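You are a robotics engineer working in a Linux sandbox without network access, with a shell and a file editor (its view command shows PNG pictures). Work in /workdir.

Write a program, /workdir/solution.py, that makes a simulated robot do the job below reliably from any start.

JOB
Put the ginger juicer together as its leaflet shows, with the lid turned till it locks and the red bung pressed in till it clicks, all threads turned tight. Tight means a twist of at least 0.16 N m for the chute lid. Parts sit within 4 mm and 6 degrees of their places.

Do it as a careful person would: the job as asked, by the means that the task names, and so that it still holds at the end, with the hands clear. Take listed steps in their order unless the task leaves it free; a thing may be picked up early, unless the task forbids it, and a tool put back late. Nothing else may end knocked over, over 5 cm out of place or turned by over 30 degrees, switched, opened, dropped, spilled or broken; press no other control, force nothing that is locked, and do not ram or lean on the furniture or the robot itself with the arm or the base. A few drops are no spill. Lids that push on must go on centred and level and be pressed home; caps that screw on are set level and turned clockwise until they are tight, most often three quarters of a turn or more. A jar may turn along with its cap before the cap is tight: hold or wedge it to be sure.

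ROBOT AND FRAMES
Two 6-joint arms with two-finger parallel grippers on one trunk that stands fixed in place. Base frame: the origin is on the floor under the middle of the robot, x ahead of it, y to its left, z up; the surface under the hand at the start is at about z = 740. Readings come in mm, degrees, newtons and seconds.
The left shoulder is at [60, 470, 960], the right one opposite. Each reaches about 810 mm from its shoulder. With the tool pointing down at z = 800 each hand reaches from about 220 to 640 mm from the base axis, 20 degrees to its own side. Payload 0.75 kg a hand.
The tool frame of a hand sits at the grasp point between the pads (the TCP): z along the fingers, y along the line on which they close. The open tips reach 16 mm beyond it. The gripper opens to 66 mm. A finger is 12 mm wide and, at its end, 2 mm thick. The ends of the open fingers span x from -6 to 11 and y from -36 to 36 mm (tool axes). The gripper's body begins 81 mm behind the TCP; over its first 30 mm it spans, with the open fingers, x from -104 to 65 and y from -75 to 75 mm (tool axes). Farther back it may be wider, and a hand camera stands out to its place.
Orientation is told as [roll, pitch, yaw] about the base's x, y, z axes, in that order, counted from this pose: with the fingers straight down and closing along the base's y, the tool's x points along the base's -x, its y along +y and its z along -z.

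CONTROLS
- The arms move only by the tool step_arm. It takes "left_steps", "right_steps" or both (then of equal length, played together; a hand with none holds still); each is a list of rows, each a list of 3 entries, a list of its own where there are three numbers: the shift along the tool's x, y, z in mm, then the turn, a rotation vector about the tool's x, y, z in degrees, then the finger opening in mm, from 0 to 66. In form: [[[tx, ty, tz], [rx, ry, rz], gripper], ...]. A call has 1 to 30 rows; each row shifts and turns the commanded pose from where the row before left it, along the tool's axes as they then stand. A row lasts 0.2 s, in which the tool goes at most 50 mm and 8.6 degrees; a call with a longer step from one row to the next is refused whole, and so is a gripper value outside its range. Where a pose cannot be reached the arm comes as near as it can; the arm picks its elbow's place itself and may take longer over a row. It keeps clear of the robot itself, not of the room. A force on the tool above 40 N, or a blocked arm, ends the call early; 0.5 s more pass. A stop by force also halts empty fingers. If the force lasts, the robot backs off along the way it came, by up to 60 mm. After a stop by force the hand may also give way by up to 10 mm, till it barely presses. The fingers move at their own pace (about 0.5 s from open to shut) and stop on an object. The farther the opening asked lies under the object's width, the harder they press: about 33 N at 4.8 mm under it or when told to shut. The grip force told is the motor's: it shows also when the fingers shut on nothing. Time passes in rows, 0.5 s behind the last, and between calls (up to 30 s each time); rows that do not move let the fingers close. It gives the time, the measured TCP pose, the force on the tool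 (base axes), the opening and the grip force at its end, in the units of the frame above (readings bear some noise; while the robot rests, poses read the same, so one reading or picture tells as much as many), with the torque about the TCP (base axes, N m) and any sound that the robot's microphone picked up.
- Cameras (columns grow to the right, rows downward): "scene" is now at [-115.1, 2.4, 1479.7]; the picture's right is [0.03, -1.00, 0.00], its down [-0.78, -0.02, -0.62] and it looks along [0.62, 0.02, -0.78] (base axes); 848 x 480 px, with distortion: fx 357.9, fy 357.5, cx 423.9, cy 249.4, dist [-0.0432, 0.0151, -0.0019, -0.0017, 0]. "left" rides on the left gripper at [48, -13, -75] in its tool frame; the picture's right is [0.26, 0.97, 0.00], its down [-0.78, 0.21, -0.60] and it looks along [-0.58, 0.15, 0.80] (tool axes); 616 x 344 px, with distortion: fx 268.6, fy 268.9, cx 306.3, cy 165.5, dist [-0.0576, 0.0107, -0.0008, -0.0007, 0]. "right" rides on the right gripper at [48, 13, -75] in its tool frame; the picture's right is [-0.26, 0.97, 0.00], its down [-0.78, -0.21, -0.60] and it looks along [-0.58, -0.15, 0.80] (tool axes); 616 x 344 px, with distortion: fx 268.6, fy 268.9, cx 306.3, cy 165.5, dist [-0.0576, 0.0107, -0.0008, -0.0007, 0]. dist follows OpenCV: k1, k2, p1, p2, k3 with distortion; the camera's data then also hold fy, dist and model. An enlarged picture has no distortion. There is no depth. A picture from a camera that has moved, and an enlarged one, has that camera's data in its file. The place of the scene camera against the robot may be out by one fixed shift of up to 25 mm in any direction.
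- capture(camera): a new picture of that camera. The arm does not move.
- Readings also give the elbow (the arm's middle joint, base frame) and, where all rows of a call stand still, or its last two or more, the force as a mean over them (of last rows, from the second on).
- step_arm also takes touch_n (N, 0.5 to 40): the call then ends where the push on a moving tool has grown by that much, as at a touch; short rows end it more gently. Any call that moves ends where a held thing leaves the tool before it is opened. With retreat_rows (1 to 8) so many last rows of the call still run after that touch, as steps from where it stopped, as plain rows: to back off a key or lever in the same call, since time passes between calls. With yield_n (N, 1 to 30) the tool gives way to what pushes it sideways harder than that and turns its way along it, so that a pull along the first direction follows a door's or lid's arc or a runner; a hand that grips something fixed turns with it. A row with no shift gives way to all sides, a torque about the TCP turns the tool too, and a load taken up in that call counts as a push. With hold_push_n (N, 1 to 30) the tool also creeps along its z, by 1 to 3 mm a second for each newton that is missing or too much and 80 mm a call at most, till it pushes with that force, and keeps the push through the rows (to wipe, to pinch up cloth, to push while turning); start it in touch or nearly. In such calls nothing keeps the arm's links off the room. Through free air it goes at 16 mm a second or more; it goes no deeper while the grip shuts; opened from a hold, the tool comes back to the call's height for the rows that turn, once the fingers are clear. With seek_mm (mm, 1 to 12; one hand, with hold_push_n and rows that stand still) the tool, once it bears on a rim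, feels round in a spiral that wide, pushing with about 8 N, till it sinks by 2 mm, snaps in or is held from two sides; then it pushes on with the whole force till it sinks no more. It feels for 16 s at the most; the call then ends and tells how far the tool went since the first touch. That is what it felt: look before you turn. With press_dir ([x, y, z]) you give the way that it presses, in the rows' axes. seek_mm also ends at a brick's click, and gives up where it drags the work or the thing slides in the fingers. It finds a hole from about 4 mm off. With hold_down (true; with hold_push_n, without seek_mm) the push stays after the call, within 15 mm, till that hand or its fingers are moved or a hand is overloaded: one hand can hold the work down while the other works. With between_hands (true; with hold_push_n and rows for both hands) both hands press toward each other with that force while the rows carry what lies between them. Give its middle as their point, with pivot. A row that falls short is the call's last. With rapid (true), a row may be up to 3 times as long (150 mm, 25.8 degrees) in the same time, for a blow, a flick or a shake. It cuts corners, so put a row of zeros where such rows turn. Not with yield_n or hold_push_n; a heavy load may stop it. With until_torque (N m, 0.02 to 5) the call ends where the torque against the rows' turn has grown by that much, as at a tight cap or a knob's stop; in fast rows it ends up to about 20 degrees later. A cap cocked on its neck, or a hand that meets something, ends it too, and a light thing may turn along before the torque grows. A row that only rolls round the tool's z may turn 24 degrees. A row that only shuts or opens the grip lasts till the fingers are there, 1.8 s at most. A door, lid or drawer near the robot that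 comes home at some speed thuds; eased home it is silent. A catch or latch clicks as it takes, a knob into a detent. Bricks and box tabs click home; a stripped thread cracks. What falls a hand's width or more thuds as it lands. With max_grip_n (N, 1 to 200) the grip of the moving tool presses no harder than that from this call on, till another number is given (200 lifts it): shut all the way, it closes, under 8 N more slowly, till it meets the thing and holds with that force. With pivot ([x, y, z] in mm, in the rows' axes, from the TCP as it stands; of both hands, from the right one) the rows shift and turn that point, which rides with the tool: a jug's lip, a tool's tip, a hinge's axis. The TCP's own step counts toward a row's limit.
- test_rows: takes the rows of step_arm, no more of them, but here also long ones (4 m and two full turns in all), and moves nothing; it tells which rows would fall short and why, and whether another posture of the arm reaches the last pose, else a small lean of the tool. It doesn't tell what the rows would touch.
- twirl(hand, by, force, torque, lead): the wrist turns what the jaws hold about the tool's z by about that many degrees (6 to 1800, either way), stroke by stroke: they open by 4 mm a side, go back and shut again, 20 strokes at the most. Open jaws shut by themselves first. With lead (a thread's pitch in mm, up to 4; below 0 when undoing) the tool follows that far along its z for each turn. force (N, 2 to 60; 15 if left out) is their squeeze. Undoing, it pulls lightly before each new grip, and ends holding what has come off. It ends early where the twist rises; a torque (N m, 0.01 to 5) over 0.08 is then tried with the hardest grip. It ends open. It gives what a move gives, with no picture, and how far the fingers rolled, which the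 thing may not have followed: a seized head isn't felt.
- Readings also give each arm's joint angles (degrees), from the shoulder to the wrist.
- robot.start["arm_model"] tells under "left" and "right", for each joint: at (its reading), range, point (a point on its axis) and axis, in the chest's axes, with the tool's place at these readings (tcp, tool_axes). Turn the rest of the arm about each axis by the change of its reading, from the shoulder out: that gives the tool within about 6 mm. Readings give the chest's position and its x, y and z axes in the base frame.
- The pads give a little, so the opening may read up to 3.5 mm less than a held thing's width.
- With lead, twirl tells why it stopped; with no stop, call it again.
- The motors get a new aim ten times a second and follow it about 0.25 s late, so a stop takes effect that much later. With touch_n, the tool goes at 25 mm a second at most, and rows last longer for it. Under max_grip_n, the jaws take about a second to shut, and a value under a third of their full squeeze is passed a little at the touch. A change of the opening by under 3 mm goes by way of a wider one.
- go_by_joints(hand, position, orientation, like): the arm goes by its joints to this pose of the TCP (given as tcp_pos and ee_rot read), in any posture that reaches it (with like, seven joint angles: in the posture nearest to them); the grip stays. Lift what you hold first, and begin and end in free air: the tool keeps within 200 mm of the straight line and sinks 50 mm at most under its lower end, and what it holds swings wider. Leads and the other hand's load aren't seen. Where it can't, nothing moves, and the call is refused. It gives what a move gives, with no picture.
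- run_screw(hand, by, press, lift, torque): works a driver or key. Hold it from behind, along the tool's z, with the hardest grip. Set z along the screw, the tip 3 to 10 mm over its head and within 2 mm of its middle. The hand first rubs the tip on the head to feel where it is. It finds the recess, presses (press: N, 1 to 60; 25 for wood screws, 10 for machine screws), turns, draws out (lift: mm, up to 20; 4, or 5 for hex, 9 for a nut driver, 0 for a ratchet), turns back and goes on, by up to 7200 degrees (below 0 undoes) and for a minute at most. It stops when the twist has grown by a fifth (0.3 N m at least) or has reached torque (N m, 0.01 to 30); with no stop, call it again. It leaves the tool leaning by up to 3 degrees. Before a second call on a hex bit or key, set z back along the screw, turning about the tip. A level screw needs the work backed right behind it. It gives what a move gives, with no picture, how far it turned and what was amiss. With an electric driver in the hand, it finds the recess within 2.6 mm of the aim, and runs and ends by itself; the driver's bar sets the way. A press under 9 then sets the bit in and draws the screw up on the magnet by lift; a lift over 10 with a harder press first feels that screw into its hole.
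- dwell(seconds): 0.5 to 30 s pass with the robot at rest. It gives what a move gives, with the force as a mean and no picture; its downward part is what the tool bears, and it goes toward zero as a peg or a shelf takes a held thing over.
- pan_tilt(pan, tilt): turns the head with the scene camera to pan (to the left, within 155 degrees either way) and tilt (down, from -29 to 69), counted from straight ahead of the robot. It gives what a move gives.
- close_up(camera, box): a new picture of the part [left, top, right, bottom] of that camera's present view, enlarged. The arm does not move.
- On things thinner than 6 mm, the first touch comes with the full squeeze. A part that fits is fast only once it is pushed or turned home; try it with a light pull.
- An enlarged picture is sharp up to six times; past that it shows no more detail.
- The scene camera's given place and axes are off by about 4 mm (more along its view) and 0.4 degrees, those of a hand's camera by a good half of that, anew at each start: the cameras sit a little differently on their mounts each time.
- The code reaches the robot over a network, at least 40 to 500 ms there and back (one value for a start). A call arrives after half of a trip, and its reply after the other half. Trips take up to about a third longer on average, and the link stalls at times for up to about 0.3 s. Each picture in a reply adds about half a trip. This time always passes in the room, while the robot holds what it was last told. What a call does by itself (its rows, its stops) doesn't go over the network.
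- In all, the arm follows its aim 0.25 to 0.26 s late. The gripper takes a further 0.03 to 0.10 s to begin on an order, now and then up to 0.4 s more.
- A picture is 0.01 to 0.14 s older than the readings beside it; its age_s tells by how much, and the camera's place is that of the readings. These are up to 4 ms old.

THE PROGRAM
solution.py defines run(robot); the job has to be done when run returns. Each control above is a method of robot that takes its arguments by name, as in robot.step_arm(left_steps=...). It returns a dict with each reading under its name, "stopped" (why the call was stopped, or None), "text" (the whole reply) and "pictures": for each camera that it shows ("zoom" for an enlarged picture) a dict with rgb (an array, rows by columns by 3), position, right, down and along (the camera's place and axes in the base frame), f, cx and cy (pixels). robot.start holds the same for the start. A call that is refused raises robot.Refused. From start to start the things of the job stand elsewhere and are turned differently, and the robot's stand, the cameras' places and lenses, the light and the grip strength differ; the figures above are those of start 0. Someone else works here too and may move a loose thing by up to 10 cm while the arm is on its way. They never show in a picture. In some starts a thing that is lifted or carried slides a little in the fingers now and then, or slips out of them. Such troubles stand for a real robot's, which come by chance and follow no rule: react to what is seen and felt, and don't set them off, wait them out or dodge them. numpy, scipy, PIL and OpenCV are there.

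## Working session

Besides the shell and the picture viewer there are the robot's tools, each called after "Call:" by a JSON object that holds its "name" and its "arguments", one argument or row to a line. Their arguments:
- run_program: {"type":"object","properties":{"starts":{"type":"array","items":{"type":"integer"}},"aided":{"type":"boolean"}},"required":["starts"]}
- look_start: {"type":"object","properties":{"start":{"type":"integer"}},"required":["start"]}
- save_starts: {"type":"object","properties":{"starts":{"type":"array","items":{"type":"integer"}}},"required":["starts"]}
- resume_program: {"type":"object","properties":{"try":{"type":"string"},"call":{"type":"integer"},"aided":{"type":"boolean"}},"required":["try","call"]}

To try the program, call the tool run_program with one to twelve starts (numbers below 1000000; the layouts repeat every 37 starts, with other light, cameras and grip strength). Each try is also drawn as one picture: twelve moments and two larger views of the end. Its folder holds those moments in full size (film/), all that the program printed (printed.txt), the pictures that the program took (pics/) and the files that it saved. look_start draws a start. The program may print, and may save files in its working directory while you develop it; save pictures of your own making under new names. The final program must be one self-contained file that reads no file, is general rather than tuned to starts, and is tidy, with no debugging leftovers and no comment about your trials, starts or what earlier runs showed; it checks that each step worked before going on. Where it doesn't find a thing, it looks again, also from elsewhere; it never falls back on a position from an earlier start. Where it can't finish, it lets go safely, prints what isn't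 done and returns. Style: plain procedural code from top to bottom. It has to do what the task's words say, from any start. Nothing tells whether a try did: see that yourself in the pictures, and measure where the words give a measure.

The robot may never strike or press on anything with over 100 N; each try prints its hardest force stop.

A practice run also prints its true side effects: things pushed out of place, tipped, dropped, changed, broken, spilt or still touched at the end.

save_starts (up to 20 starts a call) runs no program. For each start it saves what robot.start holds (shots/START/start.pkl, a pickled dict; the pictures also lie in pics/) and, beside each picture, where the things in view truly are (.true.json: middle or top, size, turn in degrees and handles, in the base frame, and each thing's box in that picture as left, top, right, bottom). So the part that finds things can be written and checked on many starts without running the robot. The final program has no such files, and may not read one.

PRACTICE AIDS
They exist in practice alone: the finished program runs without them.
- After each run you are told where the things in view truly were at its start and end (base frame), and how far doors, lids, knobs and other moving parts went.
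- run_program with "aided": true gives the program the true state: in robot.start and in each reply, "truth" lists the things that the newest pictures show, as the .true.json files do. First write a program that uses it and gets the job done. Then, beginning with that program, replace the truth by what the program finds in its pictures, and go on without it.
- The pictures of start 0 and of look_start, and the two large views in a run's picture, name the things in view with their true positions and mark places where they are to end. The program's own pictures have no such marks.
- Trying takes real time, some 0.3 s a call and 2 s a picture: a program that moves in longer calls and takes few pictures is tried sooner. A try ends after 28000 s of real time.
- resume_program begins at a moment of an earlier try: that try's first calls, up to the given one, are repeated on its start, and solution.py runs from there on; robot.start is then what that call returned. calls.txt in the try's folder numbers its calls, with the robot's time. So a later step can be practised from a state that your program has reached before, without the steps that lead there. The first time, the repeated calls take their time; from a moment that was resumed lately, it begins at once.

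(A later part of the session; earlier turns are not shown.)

Call:
{"name": "run_program", "arguments": {
  "starts": [1024,1025,1026,1027,1028,1029,1030,1031,1032,1033,1034,1035]
}}

```text
start 1024: the program ran to its end; ended at 724 s after 438 calls; force stops 0; side effects: none; picture: runs/051_start1024/film.png
truly, at the start (base frame, mm): juicer base middle [492.0, 148.0, 816.0], turned -173.0 degrees; juice cup middle [620.0, -36.0, 788.0], turned -171.0 degrees; froth sieve middle [354.0, -116.0, 764.0], turned -30.0 degrees; pulp cup middle [455.0, -147.0, 788.0], turned -151.0 degrees; juicing bowl middle [619.0, 461.0, 783.0], turned 7.0 degrees; wiper cage middle [401.0, 304.0, 777.0], turned 28.0 degrees; strainer screen middle [554.0, 322.0, 779.0], turned -65.0 degrees; juicer auger middle [324.0, 462.0, 780.0], turned -36.0 degrees; feed hopper middle [342.0, 8.0, 768.0], turned 44.0 degrees; ginger pusher middle [496.0, -38.0, 791.0], turned -42.0 degrees; spout bung middle [372.0, -216.0, 769.0], turned -88.0 degrees; chute lid middle [502.0, -289.0, 774.0], turned 59.0 degrees; bung holder middle [372.0, -216.0, 759.0], turned -88.0 degrees; juicer prep board middle [478.0, 112.0, 746.0], turned -88.0 degrees
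truly, at the end (base frame, mm): juicer base middle [492.0, 148.0, 816.0], turned -173.0 degrees; juice cup middle [590.0, 164.0, 798.0], turned 136.0 degrees; froth sieve middle [590.0, 165.0, 832.0], turned 21.0 degrees; pulp cup middle [395.0, 139.0, 798.0], turned -59.0 degrees; juicing bowl middle [495.0, 142.0, 883.0], turned -174.0 degrees; wiper cage middle [494.0, 151.0, 882.0], turned 20.0 degrees; strainer screen middle [494.0, 150.0, 884.0], turned -39.0 degrees; feed hopper middle [494.0, 151.0, 957.0], turned 65.0 degrees; ginger pusher middle [493.0, 152.0, 956.0], turned -30.0 degrees; spout bung middle [569.0, 160.0, 889.0], turned 52.0 degrees; chute lid middle [493.0, 151.0, 931.0], turned 16.0 degrees
Stepping back: the bung is not where it was
The juicer is put together.

start 1025: the program ran to its end; ended at 751 s after 472 calls; force stops 0; side effects: none; picture: runs/051_start1025/film.png
truly, at the start (base frame, mm): juicer base middle [543.0, 80.0, 816.0], turned -90.0 degrees; juice cup middle [605.0, -127.0, 788.0], turned 37.0 degrees; froth sieve middle [370.0, -135.0, 764.0], turned -90.0 degrees; pulp cup middle [485.0, -150.0, 788.0], turned -90.0 degrees; juicing bowl middle [585.0, 346.0, 783.0], turned -90.0 degrees; wiper cage middle [394.0, 280.0, 777.0], turned 155.0 degrees; strainer screen middle [345.0, 147.0, 779.0], turned -57.0 degrees; juicer auger middle [455.0, 488.0, 773.0], turned -111.0 degrees; feed hopper middle [345.0, -48.0, 768.0], turned -133.0 degrees; ginger pusher middle [432.0, -229.0, 791.0], turned 13.0 degrees; spout bung middle [365.0, -245.0, 769.0], turned -90.0 degrees; chute lid middle [555.0, -266.0, 778.0], turned -119.0 degrees; bung holder middle [365.0, -245.0, 759.0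], turned -90.0 degrees; juicer prep board middle [480.0, 80.0, 746.0], turned -90.0 degrees
truly, at the end (base frame, mm): juicer base middle [543.0, 80.0, 816.0], turned -90.0 degrees; juice cup middle [541.0, 179.0, 798.0], turned 71.0 degrees; froth sieve middle [542.0, 180.0, 832.0], turned -172.0 degrees; pulp cup middle [540.0, -19.0, 798.0], turned -110.0 degrees; juicing bowl middle [550.0, 82.0, 883.0], turned -92.0 degrees; wiper cage middle [539.0, 82.0, 882.0], turned 172.0 degrees; strainer screen middle [540.0, 81.0, 884.0], turned 20.0 degrees; juicer auger middle [540.0, 80.0, 885.0], turned 149.0 degrees; feed hopper middle [540.0, 80.0, 957.0], turned -99.0 degrees; ginger pusher middle [540.0, 79.0, 956.0], turned -58.0 degrees; spout bung middle [543.0, 158.0, 889.0], turned -18.0 degrees; chute lid middle [541.0, 81.0, 931.0], turned 15.0 degrees
Stepping back: the sieve is not where it was
The juicer is put together.

start 1026: the program ran to its end; ended at 1172 s after 360 calls; force stops 0; side effects: none; picture: runs/051_start1026/film.png
truly, at the start (base frame, mm): juicer base middle [525.0, -49.0, 816.0], turned -172.0 degrees; juice cup middle [676.0, -184.0, 768.0], turned 103.0 degrees; froth sieve middle [316.0, 4.0, 764.0], turned 48.0 degrees; pulp cup middle [473.0, -267.0, 788.0], turned 108.0 degrees; juicing bowl middle [560.0, 147.0, 783.0], turned 109.0 degrees; wiper cage middle [426.0, 235.0, 777.0], turned -89.0 degrees; strainer screen middle [317.0, 116.0, 779.0], turned 118.0 degrees; juicer auger middle [336.0, 325.0, 773.0], turned 60.0 degrees; feed hopper middle [389.0, -224.0, 768.0], turned -90.0 degrees; ginger pusher middle [448.0, -450.0, 791.0], turned -3.0 degrees; spout bung middle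 [356.0, -406.0, 769.0], turned -89.0 degrees; chute lid middle [550.0, -457.0, 778.0], turned -163.0 degrees; bung holder middle [356.0, -406.0, 759.0], turned -89.0 degrees; juicer prep board middle [466.0, -79.0, 746.0], turned -89.0 degrees
truly, at the end (base frame, mm): juicer base middle [525.0, -49.0, 816.0], turned -172.0 degrees; juice cup middle [622.0, -32.0, 798.0], turned 78.0 degrees; froth sieve middle [201.0, -38.0, 58.0], turned -30.0 degrees; pulp cup middle [427.0, -59.0, 798.0], turned -144.0 degrees; juicing bowl middle [560.0, 147.0, 783.0], turned 109.0 degrees; wiper cage middle [426.0, 235.0, 777.0], turned -89.0 degrees; strainer screen middle [316.0, 118.0, 779.0], turned 117.0 degrees; juicer auger middle [336.0, 325.0, 773.0], turned 60.0 degrees; feed hopper middle [389.0, -224.0, 768.0], turned -90.0 degrees; ginger pusher middle [448.0, -450.0, 791.0], turned -3.0 degrees; spout bung middle [356.0, -406.0, 769.0], turned -89.0 degrees; chute lid middle [550.0, -457.0, 778.0], turned -163.0 degrees; bung holder middle [356.0, -406.0, 759.0], turned -89.0 degrees
Stepping back: a pose is out of reach
Stepping back: a move was stopped: stopped in row 17 (right hand): the held thing left the tool; the commanded pose is now the measured one
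Stepping back: the sieve is nowhere to be seen
Stepping back: no hand can take the sieve to its place
Stepping back: no hand can take the sieve to its place
Stepping back: no hand can take the sieve to its place
Stepping back: no hand can take the sieve to its place
Not done: mount the sieve, mount the bowl, mount the bung, fasten the bung, mount the cage, mount the strainer, mount the auger, mount the lid, fasten the lid, mount the hopper, mount the pusher

start 1027: the program ran to its end; ended at 925 s after 541 calls; force stops 0; side effects: none; picture: runs/051_start1027/film.png
truly, at the start (base frame, mm): juicer base middle [593.0, 32.0, 816.0], turned -91.0 degrees; juice cup middle [717.0, -149.0, 783.0], turned 95.0 degrees; froth sieve middle [430.0, -201.0, 764.0], turned 44.0 degrees; pulp cup middle [460.0, -96.0, 788.0], turned 114.0 degrees; juicing bowl middle [714.0, 345.0, 781.0], turned 172.0 degrees; wiper cage middle [462.0, 43.0, 777.0], turned 53.0 degrees; strainer screen middle [498.0, 233.0, 779.0], turned -91.0 degrees; juicer auger middle [534.0, 315.0, 780.0], turned -78.0 degrees; feed hopper middle [403.0, 160.0, 768.0], turned -46.0 degrees; ginger pusher middle [553.0, -187.0, 791.0], turned 93.0 degrees; spout bung middle [412.0, -291.0, 769.0], turned -91.0 degrees; chute lid middle [641.0, -373.0, 774.0], turned -8.0 degrees; bung holder middle [412.0, -291.0, 759.0], turned -91.0 degrees; juicer prep board middle [530.0, 33.0, 746.0], turned -91.0 degrees
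truly, at the end (base frame, mm): juicer base middle [593.0, 32.0, 816.0], turned -91.0 degrees; juice cup middle [592.0, 130.0, 798.0], turned 74.0 degrees; froth sieve middle [591.0, 130.0, 832.0], turned -142.0 degrees; pulp cup middle [590.0, -67.0, 798.0], turned 93.0 degrees; juicing bowl middle [599.0, 34.0, 883.0], turned -91.0 degrees; wiper cage middle [590.0, 34.0, 882.0], turned -5.0 degrees; strainer screen middle [590.0, 34.0, 884.0], turned -11.0 degrees; juicer auger middle [590.0, 32.0, 885.0], turned -30.0 degrees; feed hopper middle [589.0, 33.0, 957.0], turned -126.0 degrees; ginger pusher middle [589.0, 33.0, 956.0], turned 158.0 degrees; spout bung middle [591.0, 110.0, 889.0], turned -30.0 degrees; chute lid middle [589.0, 33.0, 931.0], turned -105.0 degrees
The juicer is put together.

start 1028: the program ran to its end; ended at 852 s after 475 calls; force stops 0; side effects: none; picture: runs/051_start1028/film.png
truly, at the start (base frame, mm): juicer base middle [578.0, 12.0, 816.0], turned -74.0 degrees; juice cup middle [617.0, -199.0, 788.0], turned 11.0 degrees; froth sieve middle [387.0, -233.0, 764.0], turned 132.0 degrees; pulp cup middle [508.0, -276.0, 788.0], turned -138.0 degrees; juicing bowl middle [716.0, 293.0, 780.0], turned 172.0 degrees; wiper cage middle [496.0, 373.0, 777.0], turned -129.0 degrees; strainer screen middle [461.0, 251.0, 779.0], turned 114.0 degrees; juicer auger middle [395.0, 120.0, 780.0], turned -141.0 degrees; feed hopper middle [404.0, 27.0, 768.0], turned -7.0 degrees; ginger pusher middle [516.0, -364.0, 791.0], turned -6.0 degrees; spout bung middle [424.0, -329.0, 769.0], turned -89.0 degrees; chute lid middle [634.0, -345.0, 778.0], turned -59.0 degrees; bung holder middle [424.0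, -329.0, 759.0], turned -89.0 degrees; juicer prep board middle [535.0, -2.0, 746.0], turned -89.0 degrees
truly, at the end (base frame, mm): juicer base middle [578.0, 12.0, 816.0], turned -74.0 degrees; juice cup middle [549.0, 106.0, 798.0], turned 66.0 degrees; froth sieve middle [550.0, 105.0, 832.0], turned -147.0 degrees; pulp cup middle [603.0, -84.0, 798.0], turned -178.0 degrees; juicing bowl middle [584.0, 16.0, 883.0], turned -76.0 degrees; wiper cage middle [574.0, 13.0, 882.0], turned -72.0 degrees; strainer screen middle [575.0, 13.0, 884.0], turned 180.0 degrees; juicer auger middle [575.0, 11.0, 885.0], turned 166.0 degrees; feed hopper middle [575.0, 11.0, 957.0], turned -66.0 degrees; ginger pusher middle [576.0, 11.0, 956.0], turned 114.0 degrees; spout bung middle [556.0, 87.0, 889.0], turned -76.0 degrees; chute lid middle [575.0, 12.0, 931.0], turned -151.0 degrees
The juicer is put together.

start 1029: the program ran to its end; ended at 844 s after 397 calls; force stops 0; side effects: none; picture: runs/051_start1029/film.png
truly, at the start (base frame, mm): juicer base middle [491.0, 133.0, 816.0], turned -91.0 degrees; juice cup middle [619.0, 112.0, 782.0], turned -97.0 degrees; froth sieve middle [298.0, -1.0, 764.0], turned 63.0 degrees; pulp cup middle [284.0, -276.0, 781.0], turned 6.0 degrees; juicing bowl middle [558.0, 454.0, 783.0], turned 77.0 degrees; wiper cage middle [416.0, 500.0, 777.0], turned -38.0 degrees; strainer screen middle [308.0, 257.0, 779.0], turned -2.0 degrees; juicer auger middle [443.0, 312.0, 780.0], turned 6.0 degrees; feed hopper middle [331.0, 131.0, 768.0], turned 135.0 degrees; ginger pusher middle [420.0, -121.0, 791.0], turned 60.0 degrees; spout bung middle [307.0, -188.0, 769.0], turned -91.0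 degrees; chute lid middle [513.0, -284.0, 773.0], turned -49.0 degrees; juicer prep board middle [429.0, 135.0, 746.0], turned -91.0 degrees; bung holder middle [307.0, -188.0, 759.0], turned -91.0 degrees; juicer leaflet middle [774.0, 239.0, 873.0], turned -97.0 degrees
truly, at the end (base frame, mm): juicer base middle [491.0, 133.0, 816.0], turned -91.0 degrees; juice cup middle [490.0, 233.0, 798.0], turned -102.0 degrees; froth sieve middle [490.0, 233.0, 832.0], turned 97.0 degrees; pulp cup middle [487.0, 35.0, 798.0], turned -47.0 degrees; juicing bowl middle [497.0, 135.0, 883.0], turned -91.0 degrees; wiper cage middle [487.0, 134.0, 882.0], turned -82.0 degrees; strainer screen middle [487.0, 134.0, 884.0], turned -75.0 degrees; feed hopper middle [486.0, 134.0, 957.0], turned 74.0 degrees; ginger pusher middle [486.0, 133.0, 956.0], turned 83.0 degrees; spout bung middle [489.0, 211.0, 889.0], turned -127.0 degrees; chute lid middle [487.0, 134.0, 931.0], turned -111.0 degrees
Stepping back: the pulp cup is not where it was
The juicer is put together.

start 1030: the program ran to its end; ended at 704 s after 399 calls; force stops 0; side effects: none; picture: runs/051_start1030/film.png
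truly, at the start (base frame, mm): juicer base middle [493.0, 30.0, 816.0], turned -90.0 degrees; juice cup middle [340.0, -196.0, 788.0], turned 59.0 degrees; froth sieve middle [338.0, -51.0, 764.0], turned 52.0 degrees; pulp cup middle [533.0, -180.0, 788.0], turned -5.0 degrees; juicing bowl middle [535.0, 296.0, 783.0], turned -90.0 degrees; wiper cage middle [285.0, 318.0, 777.0], turned -81.0 degrees; strainer screen middle [402.0, 257.0, 779.0], turned 119.0 degrees; juicer auger middle [286.0, 84.0, 780.0], turned -102.0 degrees; feed hopper middle [314.0, -380.0, 756.0], turned -134.0 degrees; ginger pusher middle [408.0, -377.0, 779.0], turned -144.0 degrees; spout bung middle [315.0, -295.0, 769.0], turned -90.0 degrees; chute lid middle [530.0, -285.0, 778.0], turned -90.0 degrees; bung holder middle [315.0, -295.0, 759.0], turned -90.0 degrees; juicer prep board middle [430.0, 30.0, 746.0], turned -90.0 degrees
truly, at the end (base frame, mm): juicer base middle [493.0, 30.0, 816.0], turned -90.0 degrees; juice cup middle [491.0, 129.0, 798.0], turned -1.0 degrees; froth sieve middle [492.0, 128.0, 832.0], turned 81.0 degrees; pulp cup middle [491.0, -68.0, 798.0], turned 5.0 degrees; juicing bowl middle [500.0, 32.0, 883.0], turned -91.0 degrees; wiper cage middle [491.0, 31.0, 882.0], turned -16.0 degrees; strainer screen middle [490.0, 30.0, 884.0], turned 48.0 degrees; feed hopper middle [490.0, 33.0, 957.0], turned -32.0 degrees; ginger pusher middle [491.0, 34.0, 956.0], turned -11.0 degrees; spout bung middle [492.0, 109.0, 889.0], turned -121.0 degrees; chute lid middle [490.0, 32.0, 931.0], turned 28.0 degrees; bung holder middle [315.0, -295.0, 759.0], turned -90.0 degrees
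The juicer is put together.

start 1031: the program ran to its end; ended at 954 s after 516 calls; force stops 0; side effects: none; picture: runs/051_start1031/film.png
truly, at the start (base frame, mm): juicer base middle [540.0, -32.0, 816.0], turned -90.0 degrees; juice cup middle [429.0, -342.0, 788.0], turned -10.0 degrees; froth sieve middle [341.0, 68.0, 764.0], turned 169.0 degrees; pulp cup middle [371.0, -54.0, 788.0], turned -126.0 degrees; juicing bowl middle [609.0, 251.0, 783.0], turned 114.0 degrees; wiper cage middle [447.0, 343.0, 777.0], turned -48.0 degrees; strainer screen middle [444.0, 169.0, 779.0], turned -90.0 degrees; juicer auger middle [289.0, 308.0, 773.0], turned -99.0 degrees; feed hopper middle [377.0, -238.0, 768.0], turned 70.0 degrees; ginger pusher middle [682.0, -171.0, 760.0], turned 87.0 degrees; spout bung middle [360.0, -356.0, 769.0], turned -90.0 degrees; chute lid middle [585.0, -443.0, 773.0], turned -178.0 degrees; bung holder middle [360.0, -356.0, 759.0], turned -90.0 degrees; juicer prep board middle [477.0, -32.0, 746.0], turned -90.0 degrees
truly, at the end (base frame, mm): juicer base middle [540.0, -32.0, 816.0], turned -90.0 degrees; juice cup middle [539.0, 66.0, 798.0], turned -20.0 degrees; froth sieve middle [539.0, 66.0, 832.0], turned -37.0 degrees; pulp cup middle [536.0, -131.0, 798.0], turned -146.0 degrees; juicing bowl middle [545.0, -31.0, 883.0], turned -91.0 degrees; wiper cage middle [535.0, -31.0, 882.0], turned -126.0 degrees; strainer screen middle [535.0, -32.0, 884.0], turned -171.0 degrees; feed hopper middle [535.0, -31.0, 957.0], turned -20.0 degrees; ginger pusher middle [535.0, -31.0, 956.0], turned 6.0 degrees; spout bung middle [536.0, 45.0, 889.0], turned -133.0 degrees; chute lid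 middle [536.0, -32.0, 931.0], turned -34.0 degrees; bung holder middle [359.0, -358.0, 759.0], turned -90.0 degrees
Stepping back: a move was stopped: stopped in row 8 (right hand): the held thing left the tool; the commanded pose is now the measured one
The juicer is put together.

start 1032: the program ran to its end; ended at 805 s after 477 calls; force stops 0; side effects: none; picture: runs/051_start1032/film.png
truly, at the start (base frame, mm): juicer base middle [531.0, -10.0, 816.0], turned -89.0 degrees; juice cup middle [481.0, -261.0, 788.0], turned 161.0 degrees; froth sieve middle [431.0, -428.0, 752.0], turned 31.0 degrees; pulp cup middle [364.0, -104.0, 788.0], turned -91.0 degrees; juicing bowl middle [586.0, 317.0, 783.0], turned -41.0 degrees; wiper cage middle [418.0, 354.0, 777.0], turned 177.0 degrees; strainer screen middle [391.0, 128.0, 779.0], turned 53.0 degrees; juicer auger middle [320.0, 226.0, 780.0], turned 63.0 degrees; feed hopper middle [346.0, -222.0, 768.0], turned -38.0 degrees; ginger pusher middle [628.0, -183.0, 791.0], turned -163.0 degrees; spout bung middle [360.0, -338.0, 769.0], turned -89.0 degrees; chute lid middle [590.0, -398.0, 776.0], turned 17.0 degrees; bung holder middle [360.0, -338.0, 759.0], turned -89.0 degrees; juicer prep board middle [468.0, -11.0, 746.0], turned -89.0 degrees
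truly, at the end (base frame, mm): juicer base middle [531.0, -10.0, 816.0], turned -89.0 degrees; juice cup middle [527.0, 89.0, 798.0], turned 110.0 degrees; froth sieve middle [527.0, 90.0, 832.0], turned 47.0 degrees; pulp cup middle [531.0, -108.0, 798.0], turned -104.0 degrees; juicing bowl middle [537.0, -8.0, 883.0], turned -88.0 degrees; wiper cage middle [527.0, -10.0, 882.0], turned 65.0 degrees; strainer screen middle [527.0, -10.0, 884.0], turned 28.0 degrees; juicer auger middle [528.0, -10.0, 885.0], turned 150.0 degrees; feed hopper middle [527.0, -9.0, 957.0], turned -116.0 degrees; ginger pusher middle [528.0, -9.0, 956.0], turned -178.0 degrees; spout bung middle [525.0, 67.0, 889.0], turned 148.0 degrees; chute lid middle [527.0, -10.0, 931.0], turned -42.0 degrees; bung holder middle [360.0, -337.0, 759.0], turned -89.0 degrees
Stepping back: a move was stopped: stopped in row 11 (right hand): the held thing left the tool; the commanded pose is now the measured one
Stepping back: the pulp cup is not where it was
The juicer is put together.

start 1033: the program ran to its end; ended at 790 s after 458 calls; force stops 0; side effects: none; picture: runs/051_start1033/film.png
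truly, at the start (base frame, mm): juicer base middle [542.0, 30.0, 816.0], turned -90.0 degrees; juice cup middle [466.0, -222.0, 788.0], turned 156.0 degrees; froth sieve middle [349.0, -117.0, 764.0], turned -61.0 degrees; pulp cup middle [389.0, -380.0, 781.0], turned 168.0 degrees; juicing bowl middle [611.0, 264.0, 783.0], turned -1.0 degrees; wiper cage middle [445.0, 345.0, 777.0], turned -90.0 degrees; strainer screen middle [383.0, 180.0, 779.0], turned 114.0 degrees; juicer auger middle [337.0, 434.0, 773.0], turned -24.0 degrees; feed hopper middle [414.0, -3.0, 768.0], turned 144.0 degrees; ginger pusher middle [433.0, -95.0, 791.0], turned -110.0 degrees; spout bung middle [365.0, -295.0, 769.0], turned -90.0 degrees; chute lid middle [580.0, -285.0, 778.0], turned -90.0 degrees; juicer prep board middle [480.0, 30.0, 746.0], turned -90.0 degrees; bung holder middle [365.0, -295.0, 759.0], turned -90.0 degrees
truly, at the end (base frame, mm): juicer base middle [543.0, 30.0, 816.0], turned -90.0 degrees; juice cup middle [541.0, 129.0, 798.0], turned -124.0 degrees; froth sieve middle [542.0, 129.0, 832.0], turned -35.0 degrees; pulp cup middle [540.0, -69.0, 798.0], turned 168.0 degrees; juicing bowl middle [549.0, 32.0, 883.0], turned -91.0 degrees; wiper cage middle [540.0, 31.0, 882.0], turned -26.0 degrees; strainer screen middle [541.0, 30.0, 884.0], turned 44.0 degrees; feed hopper middle [540.0, 31.0, 957.0], turned 119.0 degrees; ginger pusher middle [540.0, 30.0, 956.0], turned -104.0 degrees; spout bung middle [540.0, 108.0, 889.0], turned 41.0 degrees; chute lid middle [539.0, 31.0, 931.0], turned 46.0 degrees
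The juicer is put together.

start 1034: the program ran to its end; ended at 792 s after 456 calls; force stops 0; side effects: none; picture: runs/051_start1034/film.png
truly, at the start (base frame, mm): juicer base middle [544.0, 106.0, 816.0], turned -10.0 degrees; juice cup middle [671.0, -105.0, 782.0], turned 171.0 degrees; froth sieve middle [572.0, -368.0, 752.0], turned -23.0 degrees; pulp cup middle [453.0, -246.0, 788.0], turned 29.0 degrees; juicing bowl middle [592.0, 312.0, 783.0], turned -91.0 degrees; wiper cage middle [368.0, 388.0, 777.0], turned -132.0 degrees; strainer screen middle [332.0, 157.0, 779.0], turned 101.0 degrees; juicer auger middle [476.0, 256.0, 780.0], turned 175.0 degrees; feed hopper middle [478.0, -27.0, 768.0], turned 111.0 degrees; ginger pusher middle [470.0, -376.0, 760.0], turned 142.0 degrees; spout bung middle [358.0, -273.0, 769.0], turned -91.0 degrees; chute lid middle [470.0, -135.0, 778.0], turned -92.0 degrees; bung holder middle [358.0, -273.0, 759.0], turned -91.0 degrees; juicer prep board middle [481.0, 49.0, 746.0], turned -91.0 degrees
truly, at the end (base frame, mm): juicer base middle [544.0, 106.0, 816.0], turned -10.0 degrees; juice cup middle [447.0, 120.0, 798.0], turned -179.0 degrees; froth sieve middle [447.0, 120.0, 832.0], turned 112.0 degrees; pulp cup middle [642.0, 86.0, 798.0], turned 78.0 degrees; juicing bowl middle [544.0, 114.0, 883.0], turned -10.0 degrees; wiper cage middle [543.0, 105.0, 882.0], turned -92.0 degrees; strainer screen middle [543.0, 105.0, 884.0], turned -160.0 degrees; feed hopper middle [543.0, 105.0, 957.0], turned 111.0 degrees; ginger pusher middle [544.0, 105.0, 956.0], turned -99.0 degrees; spout bung middle [467.0, 118.0, 889.0], turned -88.0 degrees; chute lid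 middle [543.0, 105.0, 931.0], turned 119.0 degrees
The juicer is put together.

start 1035: the program ran to its end; ended at 785 s after 418 calls; force stops 0; side effects: none; picture: runs/051_start1035/film.png
truly, at the start (base frame, mm): juicer base middle [537.0, -21.0, 816.0], turned -90.0 degrees; juice cup middle [543.0, -270.0, 788.0], turned 93.0 degrees; froth sieve middle [397.0, 61.0, 764.0], turned 40.0 degrees; pulp cup middle [432.0, -432.0, 776.0], turned -126.0 degrees; juicing bowl middle [575.0, 307.0, 783.0], turned -179.0 degrees; wiper cage middle [408.0, 388.0, 772.0], turned -118.0 degrees; strainer screen middle [544.0, 183.0, 779.0], turned -102.0 degrees; juicer auger middle [332.0, 227.0, 780.0], turned 149.0 degrees; feed hopper middle [390.0, -46.0, 768.0], turned 95.0 degrees; ginger pusher middle [438.0, -252.0, 791.0], turned -141.0 degrees; spout bung middle [357.0, -345.0, 769.0], turned -90.0 degrees; chute lid middle [342.0, -169.0, 778.0], turned 94.0 degrees; juicer prep board middle [475.0, -20.0, 746.0], turned -90.0 degrees; bung holder middle [357.0, -345.0, 759.0], turned -90.0 degrees
truly, at the end (base frame, mm): juicer base middle [537.0, -21.0, 816.0], turned -90.0 degrees; juice cup middle [535.0, 78.0, 798.0], turned -113.0 degrees; froth sieve middle [534.0, 78.0, 832.0], turned 54.0 degrees; pulp cup middle [535.0, -120.0, 798.0], turned 179.0 degrees; juicing bowl middle [543.0, -20.0, 883.0], turned -90.0 degrees; wiper cage middle [532.0, -20.0, 882.0], turned 113.0 degrees; strainer screen middle [532.0, -21.0, 884.0], turned -138.0 degrees; juicer auger middle [534.0, -21.0, 885.0], turned 32.0 degrees; feed hopper middle [533.0, -21.0, 957.0], turned 170.0 degrees; ginger pusher middle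 [533.0, -20.0, 956.0], turned 134.0 degrees; spout bung middle [533.0, 56.0, 889.0], turned 60.0 degrees; chute lid middle [533.0, -21.0, 931.0], turned -10.0 degrees; bung holder middle [357.0, -345.0, 759.0], turned -90.0 degrees
The juicer is put together.
```

```bash
cd /workdir/runs/051_start1026; cat calls.txt | sed -n 1,400p | awk '{printf "%s:%s:%s  ", $1,$2,$4} NR%8==0 {print ""}' | head -60; ls pics | wc -l; ls film
```

```text
1:6.3:step_arm  2:9.3:step_arm  3:10.6:pan_tilt  4:10.8:capture  5:11.2:close_up  6:11.7:close_up  7:12.1:close_up  8:12.5:close_up  
9:12.9:close_up  10:13.2:close_up  11:46.3:step_arm  12:49.6:step_arm  13:49.9:capture  14:55.5:step_arm  15:63.2:step_arm  16:65.3:step_arm  
17:65.6:capture  18:102.4:step_arm  19:103.8:step_arm  20:104.0:capture  21:104.4:close_up  22:105.0:capture  23:106.5:step_arm  24:106.7:capture  
25:107.8:go_by_joints  26:108.8:go_by_joints  27:109.8:go_by_joints  28:112.1:step_arm  29:113.1:go_by_joints  30:114.7:step_arm  31:116.7:step_arm  32:116.9:capture  
33:124.5:step_arm  34:126.8:step_arm  35:127.1:capture  36:128.6:step_arm  37:128.8:capture  38:130.1:go_by_joints  39:130.3:capture  40:131.6:step_arm  
41:132.8:step_arm  42:135.3:step_arm  43:135.6:capture  44:135.9:close_up  45:157.8:step_arm  46:163.0:step_arm  47:163.2:capture  48:163.6:close_up  
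49:164.1:capture  50:165.7:step_arm  51:165.9:capture  52:167.1:go_by_joints  53:169.0:step_arm  54:170.2:step_arm  55:172.1:step_arm  56:172.3:capture  
57:181.1:step_arm  58:183.8:step_arm  59:184.1:capture  60:184.4:close_up  61:185.8:go_by_joints  62:186.0:capture  63:186.4:close_up  64:187.7:go_by_joints  
65:188.7:go_by_joints  66:189.7:go_by_joints  67:190.6:go_by_joints  68:192.0:step_arm  69:192.9:go_by_joints  70:193.9:go_by_joints  71:194.1:capture  72:195.3:step_arm  
73:196.4:step_arm  74:198.2:step_arm  75:198.4:capture  76:198.8:close_up  77:209.5:step_arm  78:212.8:step_arm  79:213.1:capture  80:214.7:step_arm  
81:214.9:capture  82:216.1:go_by_joints  83:217.8:step_arm  84:219.5:step_arm  85:221.4:step_arm  86:221.7:capture  87:230.1:step_arm  88:231.9:step_arm  
89:232.1:capture  90:232.5:close_up  91:234.0:step_arm  92:234.9:go_by_joints  93:235.2:capture  94:235.5:close_up  95:236.9:go_by_joints  96:238.4:step_arm  
97:239.4:go_by_joints  98:240.3:go_by_joints  99:240.6:capture  100:241.9:step_arm  101:242.8:step_arm  102:244.8:step_arm  103:245.0:capture  104:245.4:close_up  
105:267.0:step_arm  106:268.6:step_arm  107:275.5:step_arm  108:276.8:step_arm  109:277.1:capture  110:278.6:step_arm  111:279.6:go_by_joints  112:279.9:capture  
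113:281.1:go_by_joints  114:282.0:go_by_joints  115:283.4:step_arm  116:285.0:step_arm  117:286.9:step_arm  118:287.2:capture  119:293.1:step_arm  120:293.3:capture  
121:294.7:step_arm  122:294.9:capture  123:296.1:go_by_joints  124:297.0:go_by_joints  125:297.2:capture  126:298.4:step_arm  127:299.5:step_arm  128:301.4:step_arm  
129:301.6:capture  130:302.0:close_up  131:316.7:step_arm  132:320.2:step_arm  133:326.4:step_arm  134:326.7:capture  135:328.2:step_arm  136:328.4:capture  
137:330.1:step_arm  138:331.3:step_arm  139:333.3:step_arm  140:333.6:capture  141:341.8:step_arm  142:348.6:step_arm  143:348.8:capture  144:349.1:close_up  
145:350.5:step_arm  146:350.7:capture  147:351.9:step_arm  148:358.8:step_arm  149:359.0:close_up  150:359.4:close_up  151:359.8:close_up  152:360.2:close_up  
153:360.6:close_up  154:361.0:close_up  155:369.5:step_arm  156:372.8:step_arm  157:373.1:capture  158:374.4:step_arm  159:374.6:capture  160:375.8:go_by_joints  
161:376.7:go_by_joints  162:377.7:go_by_joints  163:377.9:capture  164:379.1:step_arm  165:380.2:step_arm  166:382.0:step_arm  167:382.2:capture  168:382.6:close_up  
169:392.5:step_arm  170:392.8:capture  171:394.4:step_arm  172:394.6:capture  173:396.1:step_arm  174:397.3:step_arm  175:399.2:step_arm  176:399.5:capture  
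177:404.9:step_arm  178:405.8:step_arm  179:406.0:capture  180:407.2:step_arm  181:408.4:step_arm  182:414.4:step_arm  183:414.6:close_up  184:415.0:close_up  
185:415.4:close_up  186:415.8:close_up  187:416.2:close_up  188:416.6:close_up  189:428.9:step_arm  190:429.1:capture  191:437.9:step_arm  192:444.2:step_arm  
193:444.4:capture  194:451.0:step_arm  195:457.8:step_arm  196:460.5:step_arm  197:460.8:capture  198:470.1:step_arm  199:474.1:step_arm  200:474.3:capture  
201:480.6:step_arm  202:487.4:step_arm  203:489.4:step_arm  204:489.6:capture  205:498.1:step_arm  206:504.6:step_arm  207:504.9:capture  208:512.2:step_arm  
209:517.2:step_arm  210:517.4:capture  211:526.7:step_arm  212:533.1:step_arm  213:533.3:capture  214:536.5:step_arm  215:542.9:step_arm  216:543.9:step_arm  
217:544.1:close_up  218:544.5:close_up  219:544.9:close_up  220:545.3:close_up  221:545.7:close_up  222:546.1:close_up  223:557.3:step_arm  224:557.5:capture  
225:563.3:step_arm  226:568.7:step_arm  227:568.9:capture  228:576.4:step_arm  229:582.0:step_arm  230:582.3:capture  231:593.5:step_arm  232:598.3:step_arm  
233:598.5:capture  234:604.7:step_arm  235:611.5:step_arm  236:613.5:step_arm  237:613.7:capture  238:622.0:step_arm  239:628.6:step_arm  240:628.9:capture  
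241:636.1:step_arm  242:641.1:step_arm  243:641.4:capture  244:651.1:step_arm  245:657.6:step_arm  246:657.8:capture  247:672.4:step_arm  248:678.9:step_arm  
249:679.8:step_arm  250:680.0:close_up  251:680.5:close_up  252:680.9:close_up  253:681.3:close_up  254:681.7:close_up  255:682.1:close_up  256:697.4:step_arm  
257:699.6:step_arm  258:699.8:capture  259:710.6:step_arm  260:716.0:step_arm  261:716.3:capture  262:723.7:step_arm  263:730.5:step_arm  264:733.5:step_arm  
265:733.7:capture  266:743.2:step_arm  267:748.0:step_arm  268:748.2:capture  269:754.7:step_arm  270:761.6:step_arm  271:763.6:step_arm  272:763.9:capture  
273:773.1:step_arm  274:779.7:step_arm  275:779.9:capture  276:787.5:step_arm  277:792.5:step_arm  278:792.8:capture  279:802.3:step_arm  280:808.8:step_arm  
281:809.0:capture  282:840.1:step_arm  283:846.6:step_arm  284:847.5:step_arm  285:847.8:close_up  286:848.2:close_up  287:848.6:close_up  288:849.0:close_up  
289:849.4:close_up  290:849.8:close_up  291:861.5:step_arm  292:861.7:capture  293:867.5:step_arm  294:872.9:step_arm  295:873.1:capture  296:880.3:step_arm  
297:885.9:step_arm  298:886.1:capture  299:896.1:step_arm  300:900.9:step_arm  301:901.1:capture  302:907.9:step_arm  303:914.7:step_arm  304:916.6:step_arm  
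305:916.9:capture  306:926.0:step_arm  307:932.6:step_arm  308:932.8:capture  309:940.0:step_arm  310:945.0:step_arm  311:945.3:capture  312:954.4:step_arm  
313:960.8:step_arm  314:961.0:capture  315:981.1:step_arm  316:987.8:step_arm  317:988.8:step_arm  318:989.0:close_up  319:989.4:close_up  320:989.9:close_up  
321:990.3:close_up  322:990.6:close_up  323:991.1:close_up  324:1005.9:step_arm  325:1008.1:step_arm  326:1008.3:capture  327:1019.3:step_arm  328:1025.1:step_arm  
329:1025.3:capture  330:1033.5:step_arm  331:1040.4:step_arm  332:1043.1:step_arm  333:1043.3:capture  334:1054.0:step_arm  335:1058.0:step_arm  336:1058.2:capture  
337:1064.2:step_arm  338:1071.2:step_arm  339:1073.1:step_arm  340:1073.4:capture  341:1083.9:step_arm  342:1090.5:step_arm  343:1090.7:capture  344:1099.0:step_arm  
345:1104.1:step_arm  346:1104.3:capture  347:1114.6:step_arm  348:1121.1:step_arm  349:1121.3:capture  350:1152.4:step_arm  351:1158.9:step_arm  352:1159.8:step_arm  
353:1160.0:close_up  354:1160.5:close_up  355:1160.9:close_up  356:1161.3:close_up  357:1161.7:close_up  358:1162.1:close_up  359:1171.4:step_arm  360:1172.3:step_arm  
298
00_0s.png
01_56s.png
02_115s.png
03_167s.png
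04_221s.png
05_297s.png
06_393s.png
07_498s.png
08_629s.png
09_788s.png
10_988s.png
11_1172s.png
```

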